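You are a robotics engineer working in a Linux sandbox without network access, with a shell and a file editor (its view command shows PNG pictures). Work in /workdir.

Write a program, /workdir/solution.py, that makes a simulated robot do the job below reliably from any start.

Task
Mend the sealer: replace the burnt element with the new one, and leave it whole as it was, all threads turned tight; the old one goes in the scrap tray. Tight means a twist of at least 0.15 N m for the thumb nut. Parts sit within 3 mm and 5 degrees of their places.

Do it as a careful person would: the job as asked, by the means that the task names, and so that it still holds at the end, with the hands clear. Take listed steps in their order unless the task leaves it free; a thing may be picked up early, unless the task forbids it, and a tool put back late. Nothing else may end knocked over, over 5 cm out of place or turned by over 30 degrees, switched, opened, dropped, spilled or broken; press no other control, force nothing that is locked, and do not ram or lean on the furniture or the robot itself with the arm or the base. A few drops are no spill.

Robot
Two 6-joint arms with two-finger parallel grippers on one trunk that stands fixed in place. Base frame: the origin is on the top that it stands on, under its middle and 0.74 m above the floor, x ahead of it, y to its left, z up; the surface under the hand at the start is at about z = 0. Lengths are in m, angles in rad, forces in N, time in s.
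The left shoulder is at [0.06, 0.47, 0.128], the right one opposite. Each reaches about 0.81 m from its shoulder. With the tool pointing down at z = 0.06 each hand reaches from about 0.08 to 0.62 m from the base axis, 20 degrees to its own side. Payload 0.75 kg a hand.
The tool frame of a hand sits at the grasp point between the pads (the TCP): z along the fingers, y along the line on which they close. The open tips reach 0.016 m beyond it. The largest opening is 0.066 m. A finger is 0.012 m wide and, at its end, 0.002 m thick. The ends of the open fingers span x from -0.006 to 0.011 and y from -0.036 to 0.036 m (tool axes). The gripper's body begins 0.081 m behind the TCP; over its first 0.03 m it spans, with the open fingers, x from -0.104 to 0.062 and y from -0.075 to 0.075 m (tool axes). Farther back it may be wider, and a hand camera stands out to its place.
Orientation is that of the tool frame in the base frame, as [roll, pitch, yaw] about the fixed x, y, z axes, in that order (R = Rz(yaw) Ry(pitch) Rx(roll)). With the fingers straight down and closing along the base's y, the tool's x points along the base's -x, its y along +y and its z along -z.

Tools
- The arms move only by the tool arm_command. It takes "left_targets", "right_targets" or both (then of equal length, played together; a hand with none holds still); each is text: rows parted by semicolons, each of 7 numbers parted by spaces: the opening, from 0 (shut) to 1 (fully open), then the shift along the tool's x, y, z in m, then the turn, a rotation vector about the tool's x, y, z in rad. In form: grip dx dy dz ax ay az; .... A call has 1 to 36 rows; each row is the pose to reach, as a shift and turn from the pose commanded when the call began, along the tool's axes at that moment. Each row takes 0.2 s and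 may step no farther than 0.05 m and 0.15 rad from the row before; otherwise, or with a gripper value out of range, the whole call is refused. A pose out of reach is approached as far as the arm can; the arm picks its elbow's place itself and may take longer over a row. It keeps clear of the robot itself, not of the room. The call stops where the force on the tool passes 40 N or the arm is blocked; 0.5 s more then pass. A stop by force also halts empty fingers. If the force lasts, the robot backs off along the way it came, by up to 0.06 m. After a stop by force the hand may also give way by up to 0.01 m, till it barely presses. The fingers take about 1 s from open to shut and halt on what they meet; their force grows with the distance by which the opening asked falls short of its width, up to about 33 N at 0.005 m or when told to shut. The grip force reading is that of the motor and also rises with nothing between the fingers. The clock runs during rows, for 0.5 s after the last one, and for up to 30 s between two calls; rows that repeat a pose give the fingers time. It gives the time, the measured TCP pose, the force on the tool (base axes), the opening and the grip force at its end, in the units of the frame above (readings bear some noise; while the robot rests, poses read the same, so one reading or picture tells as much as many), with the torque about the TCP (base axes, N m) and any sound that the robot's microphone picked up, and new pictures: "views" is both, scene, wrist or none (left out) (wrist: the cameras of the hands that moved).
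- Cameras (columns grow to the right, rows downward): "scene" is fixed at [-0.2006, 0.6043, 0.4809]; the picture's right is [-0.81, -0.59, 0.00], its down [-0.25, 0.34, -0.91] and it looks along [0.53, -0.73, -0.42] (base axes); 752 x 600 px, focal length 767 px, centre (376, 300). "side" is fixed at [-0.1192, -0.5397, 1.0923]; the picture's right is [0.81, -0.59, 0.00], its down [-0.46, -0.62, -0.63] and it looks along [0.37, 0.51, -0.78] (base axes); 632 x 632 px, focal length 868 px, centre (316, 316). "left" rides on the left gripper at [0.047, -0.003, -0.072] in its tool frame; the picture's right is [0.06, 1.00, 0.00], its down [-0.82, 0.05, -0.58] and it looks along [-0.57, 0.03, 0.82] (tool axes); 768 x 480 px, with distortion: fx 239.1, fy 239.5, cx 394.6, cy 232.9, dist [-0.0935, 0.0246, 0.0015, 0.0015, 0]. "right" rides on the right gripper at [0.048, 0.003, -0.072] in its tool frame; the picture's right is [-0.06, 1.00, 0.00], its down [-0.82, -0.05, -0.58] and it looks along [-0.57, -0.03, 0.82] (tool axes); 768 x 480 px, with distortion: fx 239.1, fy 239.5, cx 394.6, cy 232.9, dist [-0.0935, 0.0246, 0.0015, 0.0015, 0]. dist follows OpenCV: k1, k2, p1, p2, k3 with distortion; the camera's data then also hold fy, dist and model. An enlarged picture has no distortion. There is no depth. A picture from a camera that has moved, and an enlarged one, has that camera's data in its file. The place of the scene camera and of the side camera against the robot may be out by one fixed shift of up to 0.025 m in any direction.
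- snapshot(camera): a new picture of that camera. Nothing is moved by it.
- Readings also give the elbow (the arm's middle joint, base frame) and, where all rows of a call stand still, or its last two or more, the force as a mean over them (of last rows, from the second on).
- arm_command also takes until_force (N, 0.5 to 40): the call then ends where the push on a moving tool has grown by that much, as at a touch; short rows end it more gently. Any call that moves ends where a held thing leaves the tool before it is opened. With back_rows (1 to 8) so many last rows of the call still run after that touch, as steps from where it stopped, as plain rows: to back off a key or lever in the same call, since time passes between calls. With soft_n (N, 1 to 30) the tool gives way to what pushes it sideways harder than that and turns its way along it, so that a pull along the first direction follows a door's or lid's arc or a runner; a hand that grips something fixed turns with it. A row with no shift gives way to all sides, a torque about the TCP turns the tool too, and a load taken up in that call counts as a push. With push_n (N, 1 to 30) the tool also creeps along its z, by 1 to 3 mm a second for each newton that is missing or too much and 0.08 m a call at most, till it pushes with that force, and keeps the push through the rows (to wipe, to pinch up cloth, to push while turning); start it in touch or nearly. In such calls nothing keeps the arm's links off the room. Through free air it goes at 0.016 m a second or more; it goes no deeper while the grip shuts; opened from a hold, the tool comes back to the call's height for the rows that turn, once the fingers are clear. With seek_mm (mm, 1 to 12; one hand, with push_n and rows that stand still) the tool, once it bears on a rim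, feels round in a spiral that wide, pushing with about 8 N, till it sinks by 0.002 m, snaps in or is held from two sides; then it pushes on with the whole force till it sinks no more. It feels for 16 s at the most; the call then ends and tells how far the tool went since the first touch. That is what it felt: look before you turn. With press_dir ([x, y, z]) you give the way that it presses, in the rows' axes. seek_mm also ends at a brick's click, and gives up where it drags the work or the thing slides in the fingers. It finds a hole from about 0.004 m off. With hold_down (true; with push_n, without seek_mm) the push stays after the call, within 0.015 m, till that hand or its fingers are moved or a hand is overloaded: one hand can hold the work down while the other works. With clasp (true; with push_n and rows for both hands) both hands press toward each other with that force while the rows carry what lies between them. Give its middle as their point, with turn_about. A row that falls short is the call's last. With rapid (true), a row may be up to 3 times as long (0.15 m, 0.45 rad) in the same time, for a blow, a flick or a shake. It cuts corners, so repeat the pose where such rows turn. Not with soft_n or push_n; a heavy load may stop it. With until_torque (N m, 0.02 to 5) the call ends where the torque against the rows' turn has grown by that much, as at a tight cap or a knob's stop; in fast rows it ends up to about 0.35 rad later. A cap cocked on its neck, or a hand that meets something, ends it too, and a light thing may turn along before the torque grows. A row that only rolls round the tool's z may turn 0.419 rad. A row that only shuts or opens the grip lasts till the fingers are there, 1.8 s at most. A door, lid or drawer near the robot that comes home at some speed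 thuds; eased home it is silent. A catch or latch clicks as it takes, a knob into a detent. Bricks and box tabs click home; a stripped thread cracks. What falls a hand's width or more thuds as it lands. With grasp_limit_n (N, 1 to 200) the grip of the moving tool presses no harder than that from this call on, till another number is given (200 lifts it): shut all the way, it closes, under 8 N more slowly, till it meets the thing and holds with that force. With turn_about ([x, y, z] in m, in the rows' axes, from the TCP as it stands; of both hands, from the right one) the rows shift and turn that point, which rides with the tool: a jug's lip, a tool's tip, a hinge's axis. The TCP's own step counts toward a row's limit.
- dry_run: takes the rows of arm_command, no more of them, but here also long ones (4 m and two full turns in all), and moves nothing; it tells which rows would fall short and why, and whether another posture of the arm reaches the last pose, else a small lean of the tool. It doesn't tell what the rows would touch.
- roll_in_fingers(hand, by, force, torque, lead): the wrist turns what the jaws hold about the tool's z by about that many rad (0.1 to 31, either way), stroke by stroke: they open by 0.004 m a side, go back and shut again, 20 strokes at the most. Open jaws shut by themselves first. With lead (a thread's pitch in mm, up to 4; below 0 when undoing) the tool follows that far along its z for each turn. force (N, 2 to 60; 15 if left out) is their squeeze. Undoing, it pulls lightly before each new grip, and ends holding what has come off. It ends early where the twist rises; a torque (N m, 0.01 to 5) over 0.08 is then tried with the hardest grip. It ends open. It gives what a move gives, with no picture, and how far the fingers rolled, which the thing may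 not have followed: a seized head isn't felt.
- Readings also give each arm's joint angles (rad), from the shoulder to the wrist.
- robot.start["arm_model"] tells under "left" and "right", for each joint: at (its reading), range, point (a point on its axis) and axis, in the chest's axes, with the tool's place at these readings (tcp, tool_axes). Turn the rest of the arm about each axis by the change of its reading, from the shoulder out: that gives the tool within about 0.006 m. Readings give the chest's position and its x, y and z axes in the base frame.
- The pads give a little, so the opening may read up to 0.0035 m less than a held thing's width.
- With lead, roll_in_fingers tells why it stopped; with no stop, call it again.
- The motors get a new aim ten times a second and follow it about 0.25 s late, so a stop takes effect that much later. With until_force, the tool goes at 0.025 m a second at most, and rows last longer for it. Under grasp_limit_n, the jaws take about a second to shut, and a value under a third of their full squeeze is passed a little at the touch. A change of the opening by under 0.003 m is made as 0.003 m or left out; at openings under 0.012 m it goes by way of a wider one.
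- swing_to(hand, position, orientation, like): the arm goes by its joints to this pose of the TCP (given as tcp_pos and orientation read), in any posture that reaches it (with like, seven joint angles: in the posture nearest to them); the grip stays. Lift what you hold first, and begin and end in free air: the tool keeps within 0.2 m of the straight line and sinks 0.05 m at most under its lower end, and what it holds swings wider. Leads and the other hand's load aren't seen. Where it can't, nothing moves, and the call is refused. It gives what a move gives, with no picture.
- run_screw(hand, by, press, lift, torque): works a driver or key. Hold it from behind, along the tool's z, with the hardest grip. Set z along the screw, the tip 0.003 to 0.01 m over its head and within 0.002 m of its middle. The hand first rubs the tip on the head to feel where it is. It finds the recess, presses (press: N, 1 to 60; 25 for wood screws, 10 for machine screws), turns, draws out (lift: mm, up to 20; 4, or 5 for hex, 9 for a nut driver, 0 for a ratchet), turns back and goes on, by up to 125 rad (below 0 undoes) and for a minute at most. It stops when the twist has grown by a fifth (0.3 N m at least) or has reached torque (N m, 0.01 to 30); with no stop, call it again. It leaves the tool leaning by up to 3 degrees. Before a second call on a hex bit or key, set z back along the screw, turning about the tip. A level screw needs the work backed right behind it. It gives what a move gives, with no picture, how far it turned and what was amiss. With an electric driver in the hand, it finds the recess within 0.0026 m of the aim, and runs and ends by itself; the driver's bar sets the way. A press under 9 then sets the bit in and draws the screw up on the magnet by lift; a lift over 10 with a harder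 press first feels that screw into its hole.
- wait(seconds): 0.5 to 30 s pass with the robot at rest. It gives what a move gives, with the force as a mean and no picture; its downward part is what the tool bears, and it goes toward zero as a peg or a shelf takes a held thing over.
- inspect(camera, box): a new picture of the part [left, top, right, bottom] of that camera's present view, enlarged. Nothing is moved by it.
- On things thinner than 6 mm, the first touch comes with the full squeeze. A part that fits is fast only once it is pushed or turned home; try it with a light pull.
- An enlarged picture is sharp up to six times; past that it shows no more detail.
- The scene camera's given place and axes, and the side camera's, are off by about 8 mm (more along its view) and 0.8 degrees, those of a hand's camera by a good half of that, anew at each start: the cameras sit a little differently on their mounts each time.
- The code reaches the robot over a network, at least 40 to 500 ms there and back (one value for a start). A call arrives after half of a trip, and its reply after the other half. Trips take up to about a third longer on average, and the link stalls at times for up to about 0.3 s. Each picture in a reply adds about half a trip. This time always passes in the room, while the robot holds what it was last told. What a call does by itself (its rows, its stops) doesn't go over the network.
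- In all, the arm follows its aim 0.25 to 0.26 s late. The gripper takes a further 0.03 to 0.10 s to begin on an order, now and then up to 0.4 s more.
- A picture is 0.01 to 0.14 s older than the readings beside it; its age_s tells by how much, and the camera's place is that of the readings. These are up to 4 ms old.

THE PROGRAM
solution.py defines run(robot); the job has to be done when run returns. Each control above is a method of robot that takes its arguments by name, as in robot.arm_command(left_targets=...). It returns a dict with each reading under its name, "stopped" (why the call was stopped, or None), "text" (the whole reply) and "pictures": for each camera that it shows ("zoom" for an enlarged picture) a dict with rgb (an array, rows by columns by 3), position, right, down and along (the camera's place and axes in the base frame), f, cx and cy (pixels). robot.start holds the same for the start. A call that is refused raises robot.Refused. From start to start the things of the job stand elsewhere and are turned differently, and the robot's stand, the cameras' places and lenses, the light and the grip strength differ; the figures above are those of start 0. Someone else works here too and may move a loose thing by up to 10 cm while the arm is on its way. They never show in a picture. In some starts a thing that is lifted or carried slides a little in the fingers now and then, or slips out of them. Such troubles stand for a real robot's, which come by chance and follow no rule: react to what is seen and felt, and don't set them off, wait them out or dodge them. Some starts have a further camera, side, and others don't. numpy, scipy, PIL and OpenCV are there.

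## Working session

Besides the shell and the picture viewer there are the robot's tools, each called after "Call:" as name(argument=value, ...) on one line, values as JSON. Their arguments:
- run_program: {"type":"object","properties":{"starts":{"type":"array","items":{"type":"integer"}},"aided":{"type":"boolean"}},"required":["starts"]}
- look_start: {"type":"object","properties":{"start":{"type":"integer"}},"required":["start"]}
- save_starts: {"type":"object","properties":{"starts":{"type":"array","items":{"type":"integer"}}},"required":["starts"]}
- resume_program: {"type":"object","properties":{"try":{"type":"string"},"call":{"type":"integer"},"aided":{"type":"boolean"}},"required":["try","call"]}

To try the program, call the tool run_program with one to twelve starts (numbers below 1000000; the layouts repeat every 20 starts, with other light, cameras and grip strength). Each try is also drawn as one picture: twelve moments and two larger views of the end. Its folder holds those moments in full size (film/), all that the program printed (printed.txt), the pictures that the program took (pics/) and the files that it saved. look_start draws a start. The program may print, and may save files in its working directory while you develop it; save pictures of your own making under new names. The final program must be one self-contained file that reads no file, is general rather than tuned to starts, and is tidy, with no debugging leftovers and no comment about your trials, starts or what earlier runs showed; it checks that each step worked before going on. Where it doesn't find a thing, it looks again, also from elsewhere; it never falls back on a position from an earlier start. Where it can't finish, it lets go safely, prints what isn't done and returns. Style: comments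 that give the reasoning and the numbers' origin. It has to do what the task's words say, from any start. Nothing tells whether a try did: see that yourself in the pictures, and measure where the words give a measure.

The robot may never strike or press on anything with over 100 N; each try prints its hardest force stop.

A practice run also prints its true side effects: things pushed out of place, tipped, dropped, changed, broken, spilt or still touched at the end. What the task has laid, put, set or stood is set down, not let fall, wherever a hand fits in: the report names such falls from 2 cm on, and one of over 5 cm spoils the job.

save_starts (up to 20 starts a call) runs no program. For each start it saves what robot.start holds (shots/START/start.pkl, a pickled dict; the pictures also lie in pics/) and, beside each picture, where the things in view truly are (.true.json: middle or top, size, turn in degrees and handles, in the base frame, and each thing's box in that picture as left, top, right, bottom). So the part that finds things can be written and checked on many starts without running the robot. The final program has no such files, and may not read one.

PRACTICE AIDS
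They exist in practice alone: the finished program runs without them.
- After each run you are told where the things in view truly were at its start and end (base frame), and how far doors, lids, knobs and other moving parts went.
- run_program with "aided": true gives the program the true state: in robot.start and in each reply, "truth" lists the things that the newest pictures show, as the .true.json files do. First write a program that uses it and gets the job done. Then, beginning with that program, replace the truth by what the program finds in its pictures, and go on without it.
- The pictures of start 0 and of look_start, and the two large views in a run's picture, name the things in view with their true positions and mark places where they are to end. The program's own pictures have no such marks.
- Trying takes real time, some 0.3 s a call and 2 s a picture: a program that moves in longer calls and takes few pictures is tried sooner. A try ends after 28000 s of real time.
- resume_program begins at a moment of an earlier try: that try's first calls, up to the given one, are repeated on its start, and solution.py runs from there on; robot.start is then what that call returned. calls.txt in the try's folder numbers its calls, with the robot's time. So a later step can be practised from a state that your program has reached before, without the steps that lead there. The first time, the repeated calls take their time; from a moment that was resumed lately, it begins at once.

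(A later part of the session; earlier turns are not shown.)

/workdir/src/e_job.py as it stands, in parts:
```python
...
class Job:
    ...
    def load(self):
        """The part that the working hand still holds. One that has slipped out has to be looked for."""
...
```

```bash
cd /workdir && sed -n 420,692p src/e_job.py
```

```text
        fit, doubt = fit_sealer(), hand.doubt.copy()
        if fit.share < 0.85 and fit.visible > 50:
            hand.jolted(8 * MM)  # perhaps the sealer has been moved
            other = fit_sealer()
            if other.share > 0.85 and other.count > 1.15 * fit.count:
                note('  SEALER MOVED %.2f %d' % (fit.share, fit.count))  # DEV
                fit = other
            else:
                hand.doubt = doubt
        view.steady = fit.share > 0.6 and fit.count > (12 if fit.share > 0.9 else 25)
        old = hand.place  # DEV
        shown('look', view, hand, fit)  # DEV
        if view.steady:
            hand.learn(view, fit)
        note('look', len(LOG) - 1, hand.side[0], '%.2f %d' % (fit.share, fit.count), 'moved', mm(hand.place - old), tl(hand.tool), 'gap %.1f' % (hand.gap * 1e3), sealer_truth(self.robot))  # DEV
        return view

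    def fit_part(self, hand, part, view, expected, spread, reach=8, shape=None):
        """The best fit of a part that should be near a pose; a held one is sought where it was last."""
        placed = part.pose if part.hand else expected
        if not part.hand:
            spread = spread + hand.doubt_about(expected)
        shape = self.in_sight(part, placed, shape)
        fit = best_of(Fit([view], shape, expected, spread, reach, guess) for guess in part.guesses(placed))
        for twin in self.loose:
            if twin is not part and twin.seen and twin.holes is part.holes and \
                    np.linalg.norm(twin.place - fit.pose[:3, 3]) < 12 * MM:
                fit.share = fit.merit = 0
        return fit

    def seek(self, hand, part, view, around, radius, swing, reach):
        """The best fit of a loose part within a radius of a level pose. It is taken to lie flat on that level,
        unless that fits poorly and a fall explains the picture better. The fit's `level` is None then."""
        def best(poses, spread, shape=None):
            return best_of(self.fit_part(hand, part, view, placed, spread, reach, shape) for placed in poses)

        def hidden(points):
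            """Beyond the arms' reach stands a leaflet, whose lines look like bars."""
            on_table = points + (points - eye) * points[:, 2:] / (eye[2] - points[:, 2:])
            return self.hidden(points, eye, part) | (on_table[:, 0] > 0.25)

        eye = view.camera[:3, 3]
        places = part.sightings(view, around, radius, swing, hidden)
        fit = best(places, FLAT)
        fit.level = around[2, 3]
        if fit.share < 0.85:
            other = best(places, LEVEL)
            if other.share < 0.85:
                fallen = best([fall for placed in places for fall in part.falls(placed)], ASKEW)
                note('    flat %.2f %d level %.2f %d fallen %.2f %d' % (fit.share, fit.count, other.share, other.count, fallen.share, fallen.count))  # DEV
                if not part.looks_upright(apply(inv(fallen.pose), eye)) and \
                        fallen.merit > 1.15 * best(places, LEVEL, part.shape(fallen.pose)).merit:
                    other = fallen
            if other.merit > 1.15 * fit.merit:
                fit, other.level = other, None
        return fit

    def look_for_ribbon(self, part, view, known=False):
        """Only its faint ribbon tells that the new element has fallen right side up. Once seen, that is `known`."""
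        if part is self.fresh and part.dropped and part.hand is None and part.lie != ON_SIDE and not known:
            shape = self.in_sight(part, part.pose, ribbon_edges)
            ribbon = Fit([view], shape, part.pose, spread_of(0.3 * MM, 0.2 * DEG), 2)
            note('  ribbon %d of %d' % (ribbon.count, ribbon.visible))  # DEV
            part.lie = UPRIGHT if ribbon.count > 15 else UPSIDE_DOWN

    def measure(self, hand, part, view):
        """See exactly where a part is that is about where it should be."""
        expected, spread = part.expected()
        fit = self.fit_part(hand, part, view, expected, spread)
        fit.level = part.level
        if fit.share < 0.8:
            if part.hand or part.seated:
                hand.jolted(3 * MM * part.seated)
                other = self.fit_part(hand, part, view, expected, spread, 20)
                other.level = part.level
            else:
                other = self.seek(hand, part, view, part.upright_at(expected), 25 * MM, part.swing / 6, 8)
            fit = best_of([fit, other])
        good = fit.share > (0.55 if fit.level is None else 0.62) and fit.count > 25
        shown(part.name, view, None, fit)  # DEV
        old = part.pose  # DEV
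        if good:
            part.pose, part.level, part.seen = fit.pose if part.hand else hand.learn(view, fit), fit.level, True
            self.look_for_ribbon(part, view, known=part.lie == UPRIGHT)
        note('  measure' if good else '  MISS', part.name, '%.2f %d' % (fit.share, fit.count), ps(part.pose if good else fit.pose), 'ASKEW' * (fit.level is None), 'moved', mm(fit.pose[:3, 3] - old[:3, 3]), 'held ' + ps(inv(part.first_held) @ part.held) if part.hand else '', truth_of(self.robot, part))  # DEV
        return good

    def check(self, hand, *parts):
        """Look, and see that the parts are about where they were. A held part that the lamp's glare hides
        is taken to sit as before, as long as the fingers stand at its width."""
        view = self.look(hand)
        for part in parts:
            if not (view.steady if part is self.sealer else self.measure(hand, part, view) or part.gripped()):
                part.seen = part is self.sealer
                raise Setback(f'the {part.name} is not where it was')

    def find_sealer(self, views, expected, radius):
        """The sealer's level pose in the frame of the views' cameras, or None."""
        top = Edges()
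        top.rectangle(*BODY, 0, blue)
        spread = spread_of([0.02, 0.02, 0.01], [0.015, 0.015, 0.1])
        fits = [Fit([view], self.landmarks, raised(placed, -50 * MM), spread, 16) for view in views
                for placed in search(view, top, raised(expected, 50 * MM), radius, 40 * DEG, 7 * MM)]
        best = best_of(fits)
        note('sealer', '%.2f %d' % (best.share, best.count), ps(best.pose))  # DEV
        return levelled(best.pose, 0) if best.share > 0.65 and best.merit > 55 else None

    def vantages(self, hand):
        """Places to look from that keep clear of the sealer's lever, each with the spot that it sees best."""
        y = -0.04 if hand is self.right else 0.1
        places = [((-0.01, y), downward([-0.02, y, 0.185])),
                  ((-0.13, y), downward([-0.125, y, 0.175])),
                  ((-0.15, y - 0.06), downward([-0.16, y - 0.06, 0.15], hand.facing)),
                  ((0.14, y), downward([0.03, y, 0.15], 0, 30 * DEG)),
                  ((0.15, y - 0.06), downward([0.08, y + 0.04, 0.15], -60 * DEG)),
                  ((0.15, y + 0.12), downward([0.04, y + 0.04, 0.15], 45 * DEG, 20 * DEG))]
        if hand is self.right:
            places += [((-0.16, -0.22), downward([-0.17, -0.22, 0.15], hand.facing)),
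                       ((-0.13, 0.12), downward([-0.14, 0.08, 0.175]))]
        else:
            places += [((0, 0.22), downward([0.02, 0.22, 0.18], -90 * DEG)),
                       ((0, 0.33), downward([0.02, 0.33, 0.18], -90 * DEG))]
        return [(spot, hand.within_reach(goal)) for spot, goal in places]

    def survey(self, hand):
        """Bring a hand over the sealer and find out where it is."""
        for _, goal in self.vantages(hand)[:4]:
            self.travel(hand, goal, FULL_GAP if hand.opening > 0 else None)
            hand.anchor()
            found = self.find_sealer([hand.view()], np.eye(4), 0.14)
            if found is not None:
                hand.rebase(found)
                if self.look(hand).steady:
                    return
        raise Setback('the sealer cannot be seen')

    def spot(self, hand, part, near, radius, lies):
        """Look whether a lost part lies within a radius of a point of the table's plane, in one of the given ways."""
        view, fits = self.look(hand), []
        for lie, level in lies:
            part.lie, around = lie, flat([*near, level], 90 * DEG if part is self.tray else 0)
            fits.append(self.seek(hand, part, view, around, radius, part.swing, 5))
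            fits[-1].lie = lie
            note('  find', part.name, lie, mm(level), '%.2f %d' % (fits[-1].share, fits[-1].count), ps(fits[-1].pose), 'ASKEW' * (fits[-1].level is None), truth_of(self.robot, part))  # DEV
            if lie == UPRIGHT and fits[-1].share > 0.85 and fits[-1].count > 0.7 * len(part.edges(Z).points):
                break
        fit = best_of(fits)
        part.lie = fit.lie
        shown(part.name, view, None, fit)  # DEV
        if fit.share > 0.7 and fit.count > 0.45 * len(part.edges(Z).points):
            part.pose, part.level, part.seen = hand.learn(view, fit), fit.level, True
            self.look_for_ribbon(part, view)
            part.seated = part.in_place()
            if part is self.fresh and not self.rest.seen:
                self.rest.pose, self.rest.seen = levelled(part.pose, 0), True
        return part.seen

    def find(self, part, hand):
        """If a part has been lost from sight, look for it from one place after another, the nearest first,
        and then with the other hand."""
        def remoteness(vantage):
            return part.tried.count(vantage[0]) + np.linalg.norm(vantage[0] - part.place[:2])

        if part.seen:
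            return
        for seeker in (hand, self.left if hand is self.right else self.right)[:1 if self.load() else 2]:
            self.use(seeker)
            for near, goal in sorted(self.vantages(seeker), key=remoteness):
                self.travel(seeker, goal, FULL_GAP if seeker.opening > 0 else None)
                if self.spot(seeker, part, near, 0.18, part.lies()):
                    part.tried.append(near)
                    return
        part.dropped = True
        raise Setback(f'the {part.name} cannot be found')

    # -- handling --

    def travel(self, hand, goal, opening=None):
        """Up, across and down to a pose."""
        height = max(TRAVEL, min(hand.place[2], goal[2, 3]))
        way = [raised(t, height - t[2, 3]) for t in (hand.tool, goal) if t[2, 3] < height - 5 * MM] + [goal]
        hand.move(*[hand.within_reach(t) for t in way], opening=opening)

    def park(self, hand):
        aside = downward([-0.14, -0.16, 0.19], 90 * DEG) if hand is self.right else downward([-0.1, 0.32, 0.22])
        self.travel(hand, aside)

    def use(self, hand):
        """One hand works at a time, and the other waits out of its way."""
        if hand is not self.working:
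            self.park(self.working)
            self.working = hand
            self.survey(hand)
        return hand

    def room(self, hand, tool, part):
        """How far the arm keeps from all other things when it takes a part with this pose of the tool;
        little or less if it can hardly reach it."""
        q = hand.joints_for(tool)
        if q is None:
            return -1
        play = min(q[ELBOW] - 0.35, hand.chain.range[ROLL, 1] - abs(q[ROLL]) - 0.05)  # 0.2 rad of it count as 16 mm
        rooms, solids = [0.08 * play], hand.solids(q, part.opening)
        for other in self.things:
            if other.seen and other is not part:
                rooms += [other.give + clearance(apply(inv(other.pose), solid), low_and_high)
                          for solid in solids for low_and_high in other.boxes]
        return min(rooms)

    def choose_grasp(self, part, hands):
        """Of the grasps with room enough, the plainest. Gives the hand for it, and the room."""
        def merit(option):
            hand, part.way, awkward = option
            room = min(self.room(hand, raised(part.grasp(hand), height), part) for height in (0, 45 * MM))
            awkward += (hand is not self.working) + 3 * part.tried.count(part.way) + 30 * (room < 0)
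            return min(room, 15 * MM) - awkward * MM, room

        choice = max(((hand, *way) for hand in hands for way in part.ways(hand).items()), key=merit)
        note('grasp', choice[0].side, choice[1].end, mm(choice[1].offset), dg(choice[1].lean), choice[2], mm(merit(choice)))  # DEV
        return choice[0], merit(choice)[1]

    def draw_clear(self, hand, part):
        """The fingers are too thick to close on a long part that lies by the sealer's side. Turned across it and
        leaning until their edge is plumb, they are slim enough to press on its top and draw it away."""
        yaw = wrapped(yaw_of(part.pose), np.pi)
        across = rot(yaw * Z) @ X
        side = np.sign(across @ (part.place - BODY.mean(0)))

        def pressing(height):
            lean = (-12 if side > 0 else 20) * DEG
            return downward(part.place + height * Z, yaw, lean) @ pose(-TIP_CORNERS[:2].mean(0))

        self.travel(hand, pressing(60 * MM), 15 * MM)
        self.check(hand, part)
        hand.move(pressing(10 * MM), step=10 * MM)
        self.check(hand, part)
        # The knuckles stand out by 40 mm from the pads at the height of the sealer's top.
        away = pose(side * max(15 * MM, 48 * MM + part.opening / 2 - outside(part.place, BODY)) * across)
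        hand.move(pressing(-5 * MM), away @ pressing(-5 * MM), away @ pressing(15 * MM), step=4 * MM)
        part.seen = False

    def turn_over(self, hand, bar):
        """Take the bar's jutting end with the tool slanting 45 degrees away from the robot, and swing it to 45 degrees
        toward it. That turns the bar by a quarter, and the pads by another 45 degrees as they square it up. Let go,
        it falls onto the next face or the one after it, so a look tells whether it has to be turned again."""
        def slanting(angle, middle, yaw=0.0):
            end = flat(middle, yaw) @ pose(70 * MM * Y, rot(angle * DEG * Y))
            return end @ downward((TIP - 6.5 * MM) * Z, -90 * DEG)

        def grasp():
            return slanting(45, apply(bar.pose, bar.boxes[0].mean(0)), wrapped(yaw_of(bar.pose), np.pi))

        self.travel(hand, raised(grasp(), 45 * MM), 50 * MM)  # opened so wide, the lower finger passes beside the bar
        for height in (20 * MM, 0):
            self.check(hand, bar)
            hand.move(raised(grasp(), height), step=6 * MM)
        hand.settle(hand.must_reach(grasp()), ROUGHLY)
        hand.grip(0)
        note('  turning gap', mm(hand.gap))  # DEV
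        bar.seen = False
        middle = np.array([bar.jutting[0] + 2 * MM, bar.place[1], BODY[1, 2] + 9 * MM])  # its edges just clear the top
        hand.move(*[raised(slanting(angle, middle), 10 * MM) for angle in (45, 0, -45)], step=6 * MM)
        self.look(hand)
        hand.move(slanting(-45, middle), step=4 * MM)
        hand.settle(hand.must_reach(slanting(-45, middle)), ROUGHLY)
        note('  turned gap', mm(hand.gap), truth_of(self.robot, bar))  # DEV
        hand.grip(50 * MM)
        hand.jolted()
        hand.move(hand.tool @ pose(-35 * MM * Z), step=8 * MM)
        self.travel(hand, downward(middle + [0, 0.01, 0.08], -90 * DEG), FULL_GAP)  # its flanks do not show from here
        self.spot(hand, bar, middle[:2], 30 * MM, [(lie, (67 + 5 * (lie == ON_SIDE)) * MM) for lie in LIES])

    def let_go(self, hand, part, level):
```

```bash
cd /workdir && grep -n "TRUNK\|trunk" src/*.py && sed -n 777,1100p src/e_job.py && cat src/f_run.py
```

```text
src/c_shapes.py:33:TRUNK = [box((-50, 50), (-50, 50), (0, 50)), box((-35, 35), (-35, 35), (50, 110)),
src/e_job.py:369:        self.trunk = Fixture('trunk', TRUNK, give=-5 * MM)
src/e_job.py:371:                       Fixture('rail and studs', FITTINGS, give=14 * MM), self.rest, self.trunk, *self.loose]
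src/e_job.py:919:                self.working, self.trunk.pose = self.left, inv(found)
        hand.move(raised(hand.tool, 70 * MM))
        if tips_over:
            part.seen = False
        else:
            self.check(hand, *beside, part)

    def place_cover(self, hand):
        """The cover shifts by a millimetre in its holes. To serve as a landmark, it is measured against the others."""
        hand.jolted(3 * MM)
        view = self.look(hand, with_cover=False)
        if view.steady:
            self.measure(hand, self.cover, view)

    def mount(self, hand, part):
        """Lower a held part over its pins or studs. If it fails twice, the aim is tried a little to each side."""
        for nudge in (0 * X, 0 * X, Y, -Y, X, -X):
            entry = pose(nudge * MM) @ raised(part.seat, part.entry)
            above = raised(part.tool_for(entry), 42 * MM)
            if part is self.cover:  # from right above, it hides most of the sealer
                self.travel(hand, pose(-65 * MM * X) @ above)
                self.look(hand)
            self.travel(hand, above)
            if part is self.nuts[1]:
                self.place_cover(hand)
            elif part is not self.cover:
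                hand.jolted(3 * MM)
            self.check(hand, self.sealer, part)
            hand.move(hand.tool_at(hand.over(part.tool_for(entry), 8 * MM)), step=8 * MM)
            for _ in range(6):
                self.check(hand, self.sealer, part)
                before = hand.q
                hand.settle(hand.over(part.tool_for(entry), 6 * MM), part.tolerance, part.held[:3, 3])
                if hand.q is before:
                    break
            gap = part.place[2] - entry[2, 3]
            note('  aim', ps(inv(entry) @ hand.tool_at(hand.sunk(hand.q, gap)) @ part.held), 'hover', mm(gap))  # DEV
            hand.sink(gap + part.drop + 2 * MM, 1.5 * MM)
            hand.jolted()
            self.check(hand, part)
            left = part.error()[1] - (part.entry - part.drop)
            note('  mounted' if left < 0.55 * part.drop else '  NOT MOUNTED', mm(left), hand.force)  # DEV
            if left < min(0.55 * part.drop, 4 * MM):
                return
            hand.sink(-part.drop - 4 * MM)
        raise Setback(f'the {part.name} does not go on')

    def put_on(self, part, *hands):
        """Put the element or the cover in its place, and see that it sits there once it is let go."""
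        self.find(part, hands[0])
        if not part.seated:
            hand = self.take(part, *hands)
            self.mount(hand, part)
            self.let_go(hand, part, part.seat[2, 3])
        self.check(self.working, part)
        note('  seated', mm(part.error()))  # DEV
        part.seated = part.in_place()
        if not part.seated:
            raise Setback(f'the {part.name} does not sit in its place')

    # -- turning nuts --

    def close_on_seated(self, hand, nut):
        nut.way = Way(0)
        if not self.close_on(self.use(hand), nut):
            raise Setback(f'the {nut.name} sits otherwise than it seemed')
        nut.tight = False

    def regrip(self, hand, nut, angle):
        """Open, roll the wrist back to about a joint angle, see where the nut has got to, and take it by its flats."""
        hand.grip(nut.opening)
        hand.roll(angle)
        hand.jolted()
        if not self.measure(hand, nut, hand.view(nut.place, 140)):
            hand.roll(angle / 2)  # the lamp's glare may be off the nut from another side
            self.check(hand, nut)
        wanted = hand.must_reach(nut.grasp(hand))
        wanted[ROLL] = angle + wrapped(wanted[ROLL] - angle, 30 * DEG)
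        hand.roll(wanted[ROLL])
        hand.settle(wanted, ROUGHLY)
        hand.grip(0)
        note('  nut in tool', mm(apply(inv(hand.tool), nut.place)), 'gap', mm(hand.gap))  # DEV
        if abs(hand.gap - nut.width) > 4 * MM:
            raise Setback(f'the fingers missed the {nut.name}')

    def comes_off(self, hand, nut):
        """End a stroke in a light pull, 4 mm of the arm's spring. The thread lets the hand rise by 1 mm at most.
        A nut that follows farther is in the hand; otherwise the hand comes down again."""
        hand.roll(1.3 - STROKE)
        before, height = hand.q, hand.place[2]
        hand.roll(-STROKE, -1, -4 * MM, 0.14)
        note('  pull: rose', mm(hand.place - hand.tool_at(before)[:3, 3]), hand.force)  # DEV
        if hand.place[2] > height + 1.2 * MM:
            hand.sink(-4 * MM)
            nut.taken_by(hand)
            self.check(hand, nut)
            if nut.error()[1] > 8.5 * MM:
                return True
            nut.left_at(nut.place[2], seated=True)
        hand.follow([np.r_[before[:ROLL], hand.q[ROLL]]])
        return False

    def unscrew(self, hand, nut):
        """A stroke raises the nut by 0.9 mm, until it runs off its thread 6.3 mm above its seat.
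        Let go there it might topple, so each of the last strokes tries whether it is free."""
        for _ in range(14):
            note('heights', mm(nut.error()[1]))  # DEV
            if nut.error()[1] < 5.4 * MM:
                hand.roll(-STROKE)
            elif self.comes_off(hand, nut):
                return self.lift(hand, nut, 5 * MM)
            self.regrip(hand, nut, STROKE)
        raise Setback(f'the {nut.name} does not come off')

    def screw_down(self, hand, nut):
        """Whole strokes, and short steps over the last 2.6 mm: the twist rises by 0.1 N m in 0.1 rad once the nut is
        home, and at about 0.55 N m the pads ride over its corners."""
        idle = np.median(hand.idle_twists)
        for _ in range(14):
            if nut.error()[1] > 2.6 * MM:
                hand.roll(STROKE, 1, 1 * MM)
                note('  stroke twist %.2f idle %.2f' % (hand.twist, idle))  # DEV
            else:
                twists = []  # DEV
                while hand.q[ROLL] < STROKE:
                    hand.roll(hand.q[ROLL] + (0.1 if hand.twist - idle > 0.07 else 0.25), 0.5)
                    twists.append(hand.twist)  # DEV
                    if hand.twist - idle > TIGHT:
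                        note('twists', np.round(twists, 2))  # DEV
                        nut.tight = True
                        return self.let_go(hand, nut, nut.place[2])
            self.regrip(hand, nut, -STROKE)
        raise Setback(f'the {nut.name} does not get tight')

    # -- the steps: each can be begun again from wherever a setback has left things --

    def find_the_sealer(self):
        pictures = self.robot.start['pictures']
        for _ in range(3):
            found = self.find_sealer([View(picture) for picture in pictures.values()], flat([0.3, 0, 0]), 0.2)
            if found is not None:
                for hand in (self.left, self.right):
                    hand.rebase(found)
                self.working, self.trunk.pose = self.left, inv(found)
                return
            for hand in (self.left, self.right):
                hand.move(downward([0.16, hand.place[1], max(hand.place[2], 0.2) + 0.02]))
            pictures = {camera: self.robot.snapshot(camera=camera)['pictures'][camera] for camera in pictures}
        raise Setback('the sealer cannot be seen')

    def get_ready(self):
        """The black fingers show best against the bare table."""
        for hand, y in ((self.left, 0.25), (self.right, -0.05)):
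            hand.anchor()
            for x, yaw in ((-0.14, 0), (-0.17, 0), (-0.14, hand.facing)):
                self.travel(hand, downward([x, y, 0.2], yaw), FULL_GAP)
                if hand.find_fingers():
                    break
            else:
                raise Setback(f'the {hand.side} camera does not show its fingertips')
        self.check(self.use(self.right), self.sealer, self.cover)

    def take_nut_off(self, nut):
        hand = self.right
        self.find(nut, hand)
        if nut.seated:
            self.close_on_seated(hand, nut)
            self.unscrew(hand, nut)
        self.set_down(self.take(nut, hand, self.left), nut, nut.aside)

    def take_cover_off(self):
        self.set_down(self.take(self.cover, self.right), self.cover, self.cover.aside)

    def scrap_element(self):
        def in_tray():
            corners = apply(inv(self.tray.pose) @ self.burnt.pose, corners_of(self.burnt.boxes[0]))
            return self.burnt.hand is None and (abs(corners[:, :2]) < TRAY[1, :2]).all() and (corners[:, 2] < 0).all()

        for part in (self.tray, self.burnt):
            self.find(part, self.left)
        if not in_tray():
            hand = self.take(self.burnt, self.left)
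            self.set_down(hand, self.burnt, flat([0, 0, TRAY_FLOOR - self.burnt.lowest(np.eye(4))]), self.tray)
        if not in_tray():
            raise Setback('the burnt element is not in the tray')

    def put_nut_on(self, nut):
        hand = self.right
        self.find(nut, hand)
        if not nut.seated:
            nut.tight = False
            self.mount(self.take(nut, hand, self.left), nut)
            off_axis = np.linalg.norm(apply(nut.held, [0 * Z, NUT[0] * Z])[:, :2], axis=1).max()
            nut.left_at(nut.place[2], seated=True)
            if off_axis > 3 * MM:  # it has slid in the fingers, and the wrist would crank it round the stud
                self.regrip(hand, nut, hand.q[ROLL])
        elif not nut.tight:
            self.close_on_seated(hand, nut)
        if not nut.tight:
            self.screw_down(hand, nut)
        self.travel(self.use(hand), self.vantages(hand)[0][1], FULL_GAP)
        self.place_cover(hand)
        self.check(hand, nut)
        note('  tight at', mm(nut.error()))  # DEV
        if nut.error()[1] > 2 * MM:
            nut.tight = False
            raise Setback(f'the {nut.name} is not down on the cover')

    def steps(self):
        return [('find the sealer', self.find_the_sealer),
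                ('get the hands ready', self.get_ready),
                ('find the new element', partial(self.find, self.fresh, self.right)),
                *[(f'take off the {nut.name}', partial(self.take_nut_off, nut)) for nut in self.nuts],
                ('take off the cover', self.take_cover_off),
                ('put the burnt element in the scrap tray', self.scrap_element),
                ('put in the new element', partial(self.put_on, self.fresh, self.right, self.left)),
                ('put the cover back', partial(self.put_on, self.cover, self.right)),
                *[(f'screw the {nut.name} back on', partial(self.put_nut_on, nut)) for nut in self.nuts[::-1]],
                ('take the hands clear', lambda: self.park(self.working))]

    # -- when something has gone wrong --

    def load(self):
        """The part that the working hand still holds. One that has slipped out has to be looked for."""
        for part in self.loose:
            if part.hand is not None:
                if part.gripped():
                    return part
                part.left_at(None)
                part.seen, part.dropped = False, True
        return None

    def recover(self):
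        """Come clear of whatever the hand is at, and find the sealer again."""
        hand = self.working
        if hand is not None:
            hand.take(self.robot.wait(seconds=1))
            hand.bias[:] = 0  # it may have been learnt while the hand bore on something
            if self.load() is None and hand.opening == 0:
                hand.grip(min(hand.gap + 7 * MM, 31 * MM))
            if hand.place[2] < TRAVEL:
                hand.sink(-15 * MM)
            self.survey(hand)

    def give_up(self):
        """Lay down what is held, and take the hand clear."""
        if self.working is not None:
            for step in (self.recover,
                         lambda: self.load() and self.set_down(self.working, self.load(), self.load().aside),
                         lambda: self.park(self.working)):
                try:
                    step()
                except (Setback, self.robot.Refused) as trouble:
                    print(f'While stopping: {trouble}.')


ATTEMPTS = 8  # of each step


def run(robot):
    job = Job(robot)
    steps = job.steps()
    for number, (what, step) in enumerate(steps):
        for attempt in range(ATTEMPTS):
            try:
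                if attempt:
                    job.recover()
                step()
                break
            except (Setback, robot.Refused) as trouble:
                print(f'Could not {what}: {trouble}.')
        else:
            job.give_up()
            print('Not done:', '; '.join(what for what, _ in steps[number:]) + '.')
            return
    print('The sealer is mended.')
```

```bash
cd /workdir && grep -n "def solids" -A32 src/d_hand.py; grep -n "def clearance" -A22 src/*.py; cat res.sh; cat x6.py; ls shots | head -30; ls
```

```text
154:    def solids(self, q, gap):
155-        """The corners of the convex parts of the arm, the gripper and its fingers at these joint angles."""
156-        _, points, axes = self.chain.solve(q)
157-        tool, to_sealer = self.tool_at(q), self.tool_at(q) @ inv(self.chain.forward(q))
158-        solids = [apply(tool, corners_of(part)) for part in GRIPPER] + [apply(tool, hull) for hull in finger_hulls(gap)]
159-        for link, joint, following in ((UPPER_ARM, 1, 2), (FOREARM, 2, 4)):
160-            along = unit(points[following] - points[joint])
161-            frame = pose(points[joint], np.c_[along, axes[joint], np.cross(along, axes[joint])])
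162-            solids.append(apply(to_sealer @ frame, link))
163-        return solids
164-
165-    # -- looking --
166-
167-    def view(self, around=None, width=200):
168-        """A picture from the hand's camera: the whole, or `width` pixels of it round a point, enlarged."""
169-        if around is None:
170-            reply = self.reply if self.side in self.reply.get('pictures', {}) else self.robot.snapshot(camera=self.side)
171-            picture = reply['pictures'][self.side]
172-            self.reply = {}
173-        else:
174-            whole = View(self.robot.start['pictures'][self.side])
175-            whole.camera = self.tool @ self.seat()
176-            half = np.array([width, width * whole.height / whole.width]) / 2
177-            middle = np.clip(whole.pixels(np.array(around)), half, np.array([whole.width, whole.height]) - half)
178-            box = [int(v) for v in np.r_[middle - half, middle + half]]
179-            picture = self.robot.inspect(camera=self.side, box=box)['pictures']['zoom']
180-        view = View(picture)
181-        view.close, view.camera = True, self.tool @ self.seat()
182-        blocked = np.zeros(view.blocked.shape, np.uint8)
183-        for hull in finger_hulls(self.gap):
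184-            corners = view.project(apply(inv(self.seat()), hull))
185-            cv2.fillConvexPoly(blocked, cv2.convexHull(corners.astype(np.int32)), 1)
186-        rim = int(view.focal[0] / 239 * 2 + 1) * 2 + 1
src/a_geom.py:116:def clearance(solid, low_and_high):
src/a_geom.py-117-    """About how far a convex solid, given by its corners, keeps from the edges of a box, up to 2 cm.
src/a_geom.py-118-    It is less than nothing if the solid cuts an edge, or has a corner in the box."""
src/a_geom.py-119-    if np.maximum(low_and_high[0] - solid.max(0), solid.min(0) - low_and_high[1]).max() > 0.02:
src/a_geom.py-120-        return 0.02
src/a_geom.py-121-    edges = np.concatenate([np.linspace(a, b, 2 + int(np.linalg.norm(b - a) / 0.008))
src/a_geom.py-122-                            for a, b in itertools.combinations(corners_of(low_and_high), 2) if (a != b).sum() == 1])
src/a_geom.py-123-    planes, depth = ConvexHull(solid).equations, outside(solid, low_and_high).min()
src/a_geom.py-124-    return min((edges @ planes[:, :3].T + planes[:, 3]).max(1).min(), depth if depth < 0 else 0.02)
src/a_geom.py-125-
src/a_geom.py-126-
src/a_geom.py-127-def downward(place, yaw=0.0, lean=0.0):
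src/a_geom.py-128-    """Tool pose with the fingers down. At yaw 0 they close along y and the camera looks toward +x;
src/a_geom.py-129-    lean swings the fingertips away from the camera's side, about the line on which they close."""
src/a_geom.py-130-    return pose(place, rot(yaw * Z) @ np.diag([-1.0, 1.0, -1.0]) @ rot(-lean * Y))
src/a_geom.py-131-
src/a_geom.py-132-
#!/bin/sh
# res.sh [ck [lost-expr]] : build solution.py for a resume
f=None; l=None; [ -n "$1" ] && f="'/workdir/runs/$1.pkl'"; [ -n "$2" ] && l="'$2'"
sed "s#^FROM=.*#FROM=$f#; s#^LOST=.*#LOST=$l#" ${3:-x6.py} > my/drv.py; sh build.sh my/drv.py

FROM=None
LOST=None
LAST=99
new_element_edges=burnt_element_edges=None
def shim(job,robot):
    if not hasattr(job,'rest'):
        new=Job(robot)
        for o,n in zip(job.loose,new.loose):
            n.__dict__.update({k:v for k,v in o.__dict__.items() if k in ('hand','held','first_held','lying','level','seen','seated','tight')})
        new.left,new.right,new.working=job.left,job.right,job.working
        job.__dict__=new.__dict__; job.trunk.pose=job.right.from_base
    if LOST:
        h=job.working; h.take(robot.wait(seconds=.5)); h.commanded,h.anchored,h.opening=h.read,False,0
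        p=eval(LOST); p.seen=p.seated=False; p.level=None; job.recover()
def run(robot):
    k=0
    if FROM: robot,(job,k)=load(FROM,robot); shim(job,robot); k+=(k>=2 and ('/040_' in FROM or '/042_' in FROM))
    else: robot=Counted(robot); job=Job(robot)
    steps=job.steps()
    try:
        for i in range(k,min(LAST,len(steps))):
            what,step=steps[i]; note('=====',what,'pic',len(LOG))
            for attempt in range(8):
                try:
                    if attempt: job.recover()
                    step(); break
                except (Setback,robot.Refused) as e:
                    print('SETBACK',what,':',str(e)[:90],'call',robot.n); note('SETBACK',e,'call',robot.n)
                    keep('scene',robot.snapshot(camera='scene')['pictures']['scene'],{})
            else:
                job.give_up(); print('NOT DONE',what); return
            save(str(i+1),robot,[job,i+1])
        print('DONE')
    finally: dump()
0
1
10
11
12
13
14
15
16
17
18
19
2
3
4
5
6
7
8
9
base.py
build.sh
crop.py
dry.py
ed.py
f.sh
final.py
kin.py
lab.py
last.py
last.sh
lib0.py
mod0.py
mont.py
my
n.sh
notes.txt
pics
plot.py
res.sh
runs
shots
show.sh
solution.py
solution_066.py
src
src_017
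src_026
src_033
src_039
src_043
src_044pre
src_065
src_066
src_old
start0
t1.py
t10.py
t11.py
t12.py
t13.py
t14.py
t15.py
t16.py
t17.py
t18.py
t19.py
t2.py
t20.py
t21.py
t22.py
t23.py
t24.py
t25.py
t26.py
t27.py
t28.py
t3.py
t30.py
t31.py
t32.py
t4.py
t40.py
t5.py
t6.py
t7.py
t8.py
t9.py
vis.py
x0.py
x1.py
x10.py
x11.py
x12.py
x13.py
x2.py
x3.py
x4.py
x5.py
x6.py
x7.py
x8.py
x9.py
```

```bash
cd /workdir && sed -n 1,60p src/c_shapes.py; python - <<'E'
import json,glob
for s in range(20):
    seen={}
    for f in glob.glob(f'shots/{s}/pics/*.true.json'):
        d=json.load(open(f))
        d=d if isinstance(d,list) else d.get('things',d)
        for t in d:
            seen[t['name']]=t
    def g(n):
        t=seen.get(n); 
        if not t: return None
        return t.get('middle',t.get('top')), t.get('turn',t.get('turned'))
    print(s,g('spare sealer'),g('new element'),g('scrap tray'))
print(seen['spare sealer'])
E
```

```text
# ---------------------------------------------------------------------------------------------
# The shapes, as measured in enlarged pictures. The sealer's frame lies on the table under the middle
# of the element: y runs along the element away from the hinge, the studs are toward -x. A loose
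# part's frame lies in the middle of its top, with y along its length.
# ---------------------------------------------------------------------------------------------

BODY = box((-54, 42), (-193, 143), (4, 58))
POSTS = box((-26, 26), (-187, -159), (58, 112))
LEVER = box((-17, 17), (0, 300), (-20, 12))  # the sealer's arm with its pad, along y from the hinge
LEVER_OPEN = pose([0, -173 * MM, 98 * MM], rot(125 * DEG * X))
STUDS = np.array([[-34, -70, 0], [-34, 70, 0]]) * MM
STUD_TOP, PIN_TOP = 72 * MM, 71.3 * MM
RAIL = box((-5, 5), (-98, 98), (58, 64))
FITTINGS = [RAIL] + [stud + box((-3, 3), (-3, 3), (58, 72)) for stud in STUDS]
REST = [box((-20, 20), (-70, 70), (0, 4)), box((-20, 20), (-68, -56), (4, 16)), box((-20, 20), (56, 68), (4, 16))]
ELEMENT = box((-7, 7), (-98, 98), (-9, 0))
ON_EDGE = box((-4.5, 4.5), (-98, 98), (-14, 0))  # an element that has fallen on its side
LIES = UPRIGHT, ON_SIDE, UPSIDE_DOWN = 'upright', 'on its side', 'upside down'
ELEMENT_HOLES = np.array([[0, -88, 0], [0, 88, 0]]) * MM
CHANNEL = box((-12.4, 12.4), (-102, 102), (-19, 0))
FLANGE = box((-50, -12.4), (-102, 102), (-19, -16.5))
COVER_HOLES = STUDS + FLANGE[1, 2] * Z
NUT = box((-13, 13), (-13, 13), (-18, 0))
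KNOB, COLLAR = np.array([[12.8, -12, 0], [7, -18, -12]]) * MM  # the nut's two bodies: radius, foot and top
KNOB_MIDDLE = -6 * MM * Z
TRAY = box((-50, 50), (-125, 125), (-25, 0))
TRAY_WALLS = [box(x, y, (-25, 0)) for x, y in (((-50, -47), (-125, 125)), ((47, 50), (-125, 125)),
                                               ((-50, 50), (-125, -122)), ((-50, 50), (122, 125)))]
TRAY_FLOOR = 4 * MM

# In the base frame: the robot's round foot, and the pole that slants back from it.
TRUNK = [box((-50, 50), (-50, 50), (0, 50)), box((-35, 35), (-35, 35), (50, 110)),
         box((-60, 20), (-25, 25), (110, 220)), box((-105, -15), (-25, 25), (220, 340))]

# In the tool's frame, for the finger on the +y side of shut jaws.
TIP = 16 * MM
TIP_CORNERS = np.array([[8.7, -0.3, 16], [-1.35, -0.3, 16], [8.7, 1.26, 16]]) * MM
FINGER_HULLS = [np.array(h) * MM for h in (
    [[8.7, 0, 16], [-1.4, 0, 16], [8.7, 1.6, 16], [15.6, 18, -20], [-28, 6.8, -60], [-28, 30, -60], [23, 30, -60]],
    [[16, 7, -27], [16, 30, -27], [22, 7, -60], [22, 50, -60], [20, 40, -39], [-28, 7, -60], [-28, 50, -60]])]
# The gripper's body and its camera, in the tool's frame.
GRIPPER = [box((-104, 62), (-75, 75), (-125, -81)), box((30, 62), (-12, 12), (-90, -62))]
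# The arm's links are 104 mm wide at the elbow; 6 mm a side are added for the error of the readings.
# x runs from a link's joint to the next, y along the joint's axis.
UPPER_ARM = np.array([[x, y, z] for y in (-56, 56)
                      for x, z in ((-25, -25), (-25, 25), (295, -25), (335, -25), (315, 85))]) * MM
FOREARM = np.array([[x, side * y, z] for side in (-1, 1) for z in (-24, 24)
                    for x, y in ((-24, 58), (70, 58), (200, 28))]) * MM


def finger_hulls(gap):
    return [(hull + gap / 2 * Y) * [1, side, 1] for hull in FINGER_HULLS for side in (-1, 1)]


def finger_edges(gap):
    edges = Edges()
    for side in (-1, 1):
        mirror = np.array([1, side, 1])
        front, back, outer = TIP_CORNERS + gap / 2 * Y
0 (None, None) (None, None) (None, None)
1 (None, None) (None, None) (None, None)
2 (None, None) (None, None) (None, None)
3 (None, None) (None, None) (None, None)
4 (None, None) (None, None) (None, None)
5 (None, None) (None, None) (None, None)
6 (None, None) (None, None) (None, None)
7 (None, None) (None, None) (None, None)
8 (None, None) (None, None) (None, None)
9 (None, None) (None, None) (None, None)
10 (None, None) (None, None) (None, None)
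11 (None, None) (None, None) (None, None)
12 (None, None) (None, None) (None, None)
13 (None, None) (None, None) (None, None)
14 (None, None) (None, None) (None, None)
15 (None, None) (None, None) (None, None)
16 (None, None) (None, None) (None, None)
17 (None, None) (None, None) (None, None)
18 (None, None) (None, None) (None, None)
19 (None, None) (None, None) (None, None)
{'name': 'spare sealer', 'centre': [0.291, -0.09, 0.056], 'size': [0.336, 0.096, 0.112], 'yaw': -90.0, 'tilt': 0, 'foot_top_z': [0.0, 0.112], 'box': [-71, -58, 362, 125]}
```

```bash
cd /workdir && ls runs/068_start249/pics | tail -30; ls runs/068_start249/film; tail -50 runs/068_start249/calls.txt | cut -c1-120 | head -20
```

```text
353_right.json
353_right.png
355_right.json
355_right.png
357_right.json
357_right.png
359_right.json
359_right.png
362_right.json
362_right.png
365_right.json
365_right.png
366_right.json
366_right.png
368_right.json
368_right.png
370_right.json
370_right.png
372_right.json
372_right.png
375_right.json
375_right.png
377_right.json
377_right.png
379_right.json
379_right.png
382_right.json
382_right.png
383_right.json
383_right.png
00_0s.png
01_22s.png
02_53s.png
03_96s.png
04_124s.png
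05_164s.png
06_208s.png
07_266s.png
08_333s.png
09_465s.png
10_584s.png
11_729s.png
288 541.3 s snapshot
289 542.6 s arm_command
290 542.9 s snapshot
291 553.2 s arm_command
292 553.4 s snapshot
293 564.1 s arm_command
294 564.3 s snapshot
295 573.5 s arm_command
296 573.7 s snapshot
297 584.5 s arm_command
298 584.7 s snapshot
299 596.7 s arm_command
300 597.0 s snapshot
301 600.9 s wait
302 604.6 s arm_command
303 604.9 s snapshot
304 605.4 s snapshot
305 606.8 s arm_command
306 607.0 s snapshot
307 617.2 s arm_command
```

```bash
cd /workdir && python - <<'E'
import json,glob
for s in range(20):
    seen={}
    for f in glob.glob(f'shots/{s}/pics/*.true.json'):
        d=json.load(open(f))
        d=d if isinstance(d,list) else d.get('things',d)
        for t in d:
            seen[t['name']]=t
    def g(n):
        t=seen.get(n); 
        if not t: return None
        return t.get('centre',t.get('top'))[:2], t.get('yaw')
    print(s,g('spare sealer'),g('new element'),g('scrap tray'),g('leaflet'))
E
cat src/d_hand.py | sed -n 1,153p
```

```text
0 ([0.291, -0.04], -90.0) ([0.432, 0.025], -100.0) ([0.327, 0.225], -90.0) ([0.591, -0.052], -91.0)
1 ([0.291, -0.09], -90.0) ([0.436, -0.189], -59.0) ([0.327, 0.175], -90.0) ([0.621, -0.058], -86.0)
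2 ([0.291, -0.09], -90.0) ([0.41, -0.1], -89.0) ([0.327, 0.175], -90.0) ([0.567, -0.13], -88.0)
3 ([0.291, -0.09], -90.0) ([0.408, -0.015], -95.0) ([0.327, 0.175], -90.0) ([0.587, -0.172], -89.0)
4 ([0.291, -0.09], -90.0) ([0.418, -0.107], -97.0) ([0.327, 0.175], -90.0) ([0.573, -0.133], -93.0)
5 ([0.291, -0.09], -90.0) ([0.466, -0.034], -93.0) ([0.327, 0.175], -90.0) ([0.617, -0.2], -89.0)
6 ([0.291, -0.09], -90.0) ([0.412, -0.147], -112.0) ([0.327, 0.175], -90.0) ([0.642, -0.184], -87.0)
7 ([0.291, -0.09], -90.0) ([0.465, -0.102], -89.0) ([0.327, 0.175], -90.0) ([0.648, 0.002], -91.0)
8 ([0.291, -0.09], -90.0) ([0.445, -0.127], -95.0) ([0.327, 0.175], -90.0) ([0.641, -0.173], -92.0)
9 ([0.241, -0.09], -90.0) ([0.372, -0.149], -84.0) ([0.277, 0.175], -90.0) ([0.531, -0.06], -94.0)
10 ([0.291, -0.09], -90.0) ([0.423, -0.024], -77.0) ([0.327, 0.175], -90.0) ([0.577, -0.009], -90.0)
11 ([0.291, -0.04], -90.0) ([0.384, 0.044], -94.0) ([0.327, 0.225], -90.0) ([0.629, -0.072], -86.0)
12 ([0.291, -0.09], -90.0) ([0.408, -0.089], -95.0) ([0.327, 0.175], -90.0) ([0.573, -0.22], -90.0)
13 ([0.291, -0.09], -90.0) ([0.426, -0.037], -71.0) ([0.327, 0.175], -90.0) ([0.623, -0.126], -93.0)
14 ([0.291, -0.04], -90.0) ([0.387, -0.095], -96.0) ([0.327, 0.225], -90.0) ([0.602, -0.028], -99.0)
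15 ([0.291, -0.09], -90.0) ([0.458, -0.044], -91.0) ([0.327, 0.175], -90.0) ([0.623, -0.223], -90.0)
16 ([0.291, -0.09], -90.0) ([0.422, -0.157], -106.0) ([0.327, 0.175], -90.0) ([0.627, -0.027], -94.0)
17 ([0.241, -0.09], -90.0) ([0.336, -0.01], -86.0) ([0.277, 0.175], -90.0) ([0.528, -0.137], -85.0)
18 ([0.291, -0.09], -90.0) ([0.439, -0.163], -117.0) ([0.327, 0.175], -90.0) ([0.63, -0.029], -86.0)
19 ([0.291, -0.09], -90.0) ([0.396, -0.136], -76.0) ([0.327, 0.175], -90.0) ([0.589, -0.226], -89.0)
# ---------------------------------------------------------------------------------------------
# An arm: its kinematics, what its readings are worth, and how to bring it somewhere exactly
# ---------------------------------------------------------------------------------------------

JOINTS = [0, 1, 3, 4, 5, 6]  # of the seven listed, the third does not move
SHOULDER, ELBOW, ROLL = 1, 2, 5
FULL_GAP = 66 * MM


class Chain:
    """An arm's kinematics in the base frame, from robot.start['arm_model']."""

    def __init__(self, start, side):
        model, chest = start['arm_model'][side], np.array(start['chest position'])
        self.zero = np.array(model['at'])[JOINTS]
        self.points = np.array(model['point'])[JOINTS] + chest
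        self.axes = unit(np.array(model['axis'])[JOINTS])
        self.range = np.array(model['range'])[JOINTS]
        self.tool = pose(np.array(model['tcp']) + chest, squared_up(model['tool_axes']))

    def solve(self, q):
        """The tool's pose, and a point and the direction of each joint's axis."""
        t, points, axes = np.eye(4), [], []
        for point, axis, turn in zip(self.points, self.axes, rot(self.axes * (q - self.zero)[:, None])):
            points.append(apply(t, point))
            axes.append(t[:3, :3] @ axis)
            t = t @ pose(point - turn @ point, turn)
        return t @ self.tool, np.array(points), np.array(axes)

    def forward(self, q):
        return self.solve(q)[0]

    def jacobian(self, q, about=(0, 0, 0)):
        tool, points, axes = self.solve(q)
        return np.r_[np.cross(axes, apply(tool, about) - points).T, axes.T]

    def inverse(self, goal, q):
        """The joint angles near q that give the pose, or None."""
        for _ in range(40):
            error = twist(self.forward(q), goal)
            if abs(error).max() < 1e-6:
                return q
            jacobian = self.jacobian(q)
            step = np.linalg.solve(jacobian.T @ jacobian + 1e-6 * np.eye(6), jacobian.T @ error)
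            q = q + step * min(1, 0.4 / abs(step).max())
        return None

    def weight(self, q):
        """About what torque (N m) the arm's weight puts on each joint: 8 N at each link's middle."""
        tool, points, axes = self.solve(q)
        links = {1: points[1] + points[2], 2: points[2] + points[4], 4: points[4] + tool[:3, 3]}
        return np.array([sum(axes[j] @ np.cross(ends / 2 - points[j], -8 * Z)
                             for k, ends in links.items() if k >= j) for j in range(6)])


class Hand:
    """One arm with its gripper and camera. Poses given to it and by it are true poses in the sealer's frame.

    The readings are off by up to a centimetre and some degrees. A Kalman filter learns why from every
    sight of the sealer; its state is the joints' offsets (6), their sag under weight (6), the error in the
    sealer's place (6), and the error in the camera's seat about the fingertips (6)."""

    # A joint comes to rest off its command by its sag, less its friction on the side from which it came, give or
    # take the scatter (rad, and rad for each N m of weight; all measured in free moves).
    SAG = np.array([0, 3.2, 2.4, 0, 0, 0]) * 1e-3
    FRICTION = np.array([2.5, 8, 9, 2, 4, 3.5]) * 1e-3
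    LOADED_FRICTION = np.array([0, 1.6, 0, 0, 0, 0]) * 1e-3
    SCATTER = np.array([2.4, 3.5, 6, 3.3, 4.3, 3.3]) * 1e-3
    # The shortest step that breaks a joint loose for sure.
    RUN_UP = np.array([7, 5, 6, 12, 12, 12]) * 1e-3

    def __init__(self, robot, side):
        self.robot, self.side = robot, side
        self.facing = 90 * DEG if side == 'right' else -90 * DEG  # the yaw with the camera toward its shoulder
        self.chain = Chain(robot.start, side)
        self.take(robot.start)
        self.commanded, self.anchored, self.opening = self.read, False, 1.0
        self.mount = inv(self.read) @ View(robot.start['pictures'][side]).camera
        self.from_base = np.eye(4)
        self.bias = np.zeros(6)  # what this arm's joints rest off by beyond that
        self.idle_twists = []  # what the wrist's own friction reads as, rolling clockwise
        self.state = np.zeros(24)
        self.doubt = np.diag(np.r_[[0.035] * 6, 0, 0.004, 0.006, 0.01, 0.01, 0,
                                   0.02, 0.02, 0.002, 0.004, 0.004, 0.03, [0.0003] * 3, [0.01] * 3] ** 2)
        self.seen_at = self.q

    # -- what the arm knows of itself --

    def take(self, reply):
        self.reply = reply
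        self.read = pose(reply[self.side + '_tcp_pos'],
                         Rotation.from_euler('xyz', reply[self.side + '_orientation']).as_matrix())
        self.angles = list(reply[self.side + '_joint angles'])
        coarse = np.array(self.angles)[JOINTS]
        fine = self.chain.inverse(self.read, coarse)
        self.q = coarse if fine is None else fine
        self.gap = reply[self.side + '_finger_gap']
        self.force = np.array(reply[self.side + '_wrist_force'])  # DEV
        self.twist = -self.read[:3, 2] @ reply[self.side + '_ft_torque']

    def tool_at(self, q, state=None):
        state = self.state if state is None else state
        bent = q + state[:6] + state[6:12] * self.chain.weight(q)
        return small(state[12:18]) @ self.from_base @ self.chain.forward(bent)

    def seat(self, state=None):
        state = self.state if state is None else state
        return pose(TIP * Z) @ small(state[18:]) @ pose(-TIP * Z) @ self.mount

    @property
    def tool(self):
        return self.tool_at(self.q)

    @property
    def place(self):
        return self.tool[:3, 3]

    def joints_for(self, goal):
        """The joint readings at which the tool truly has this pose, or None if it is out of reach."""
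        wanted = inv(small(self.state[12:18]) @ self.from_base) @ goal
        # Start from the usual posture, turned toward the goal, so that the elbow stays up.
        seed = self.chain.zero.copy()
        tool, points, axes = self.chain.solve(seed)
        old, new = tool[:3, 3] - points[0], wanted[:3, 3] - points[0]
        seed[0] += axes[0, 2] * (np.arctan2(new[1], new[0]) - np.arctan2(old[1], old[0]))
        seed[ROLL] += axes[ROLL] @ twist(self.chain.forward(seed), wanted)[3:]
        bent = self.chain.inverse(wanted, seed)
        if bent is None:
            return None
        q = bent - self.state[:6]
        q = q - self.state[6:12] * self.chain.weight(q - self.state[6:12] * self.chain.weight(q))
        q[ROLL] = (q[ROLL] + np.pi) % (2 * np.pi) - np.pi
        return q if (q > self.chain.range[:, 0]).all() and (q < self.chain.range[:, 1]).all() else None

    def must_reach(self, goal):
        q = self.joints_for(goal)
        if q is None:
            raise Setback(f'the {self.side} hand cannot reach where it has to go')
        return q

    def ease(self, goal):
        """How far the elbow is still bent at a pose (rad); 0 if it is out of reach."""
        q = self.joints_for(goal)
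        return 0 if q is None else q[ELBOW]

    def within_reach(self, goal):
        """The pose, drawn toward the shoulder as far as it takes to keep the elbow bent."""
        for _ in range(15):
            if self.ease(goal) > 0.45:
                break
            goal = pose(5 * MM * unit((apply(self.from_base, self.chain.points[0]) - goal[:3, 3]) * (X + Y))) @ goal
        return goal
```

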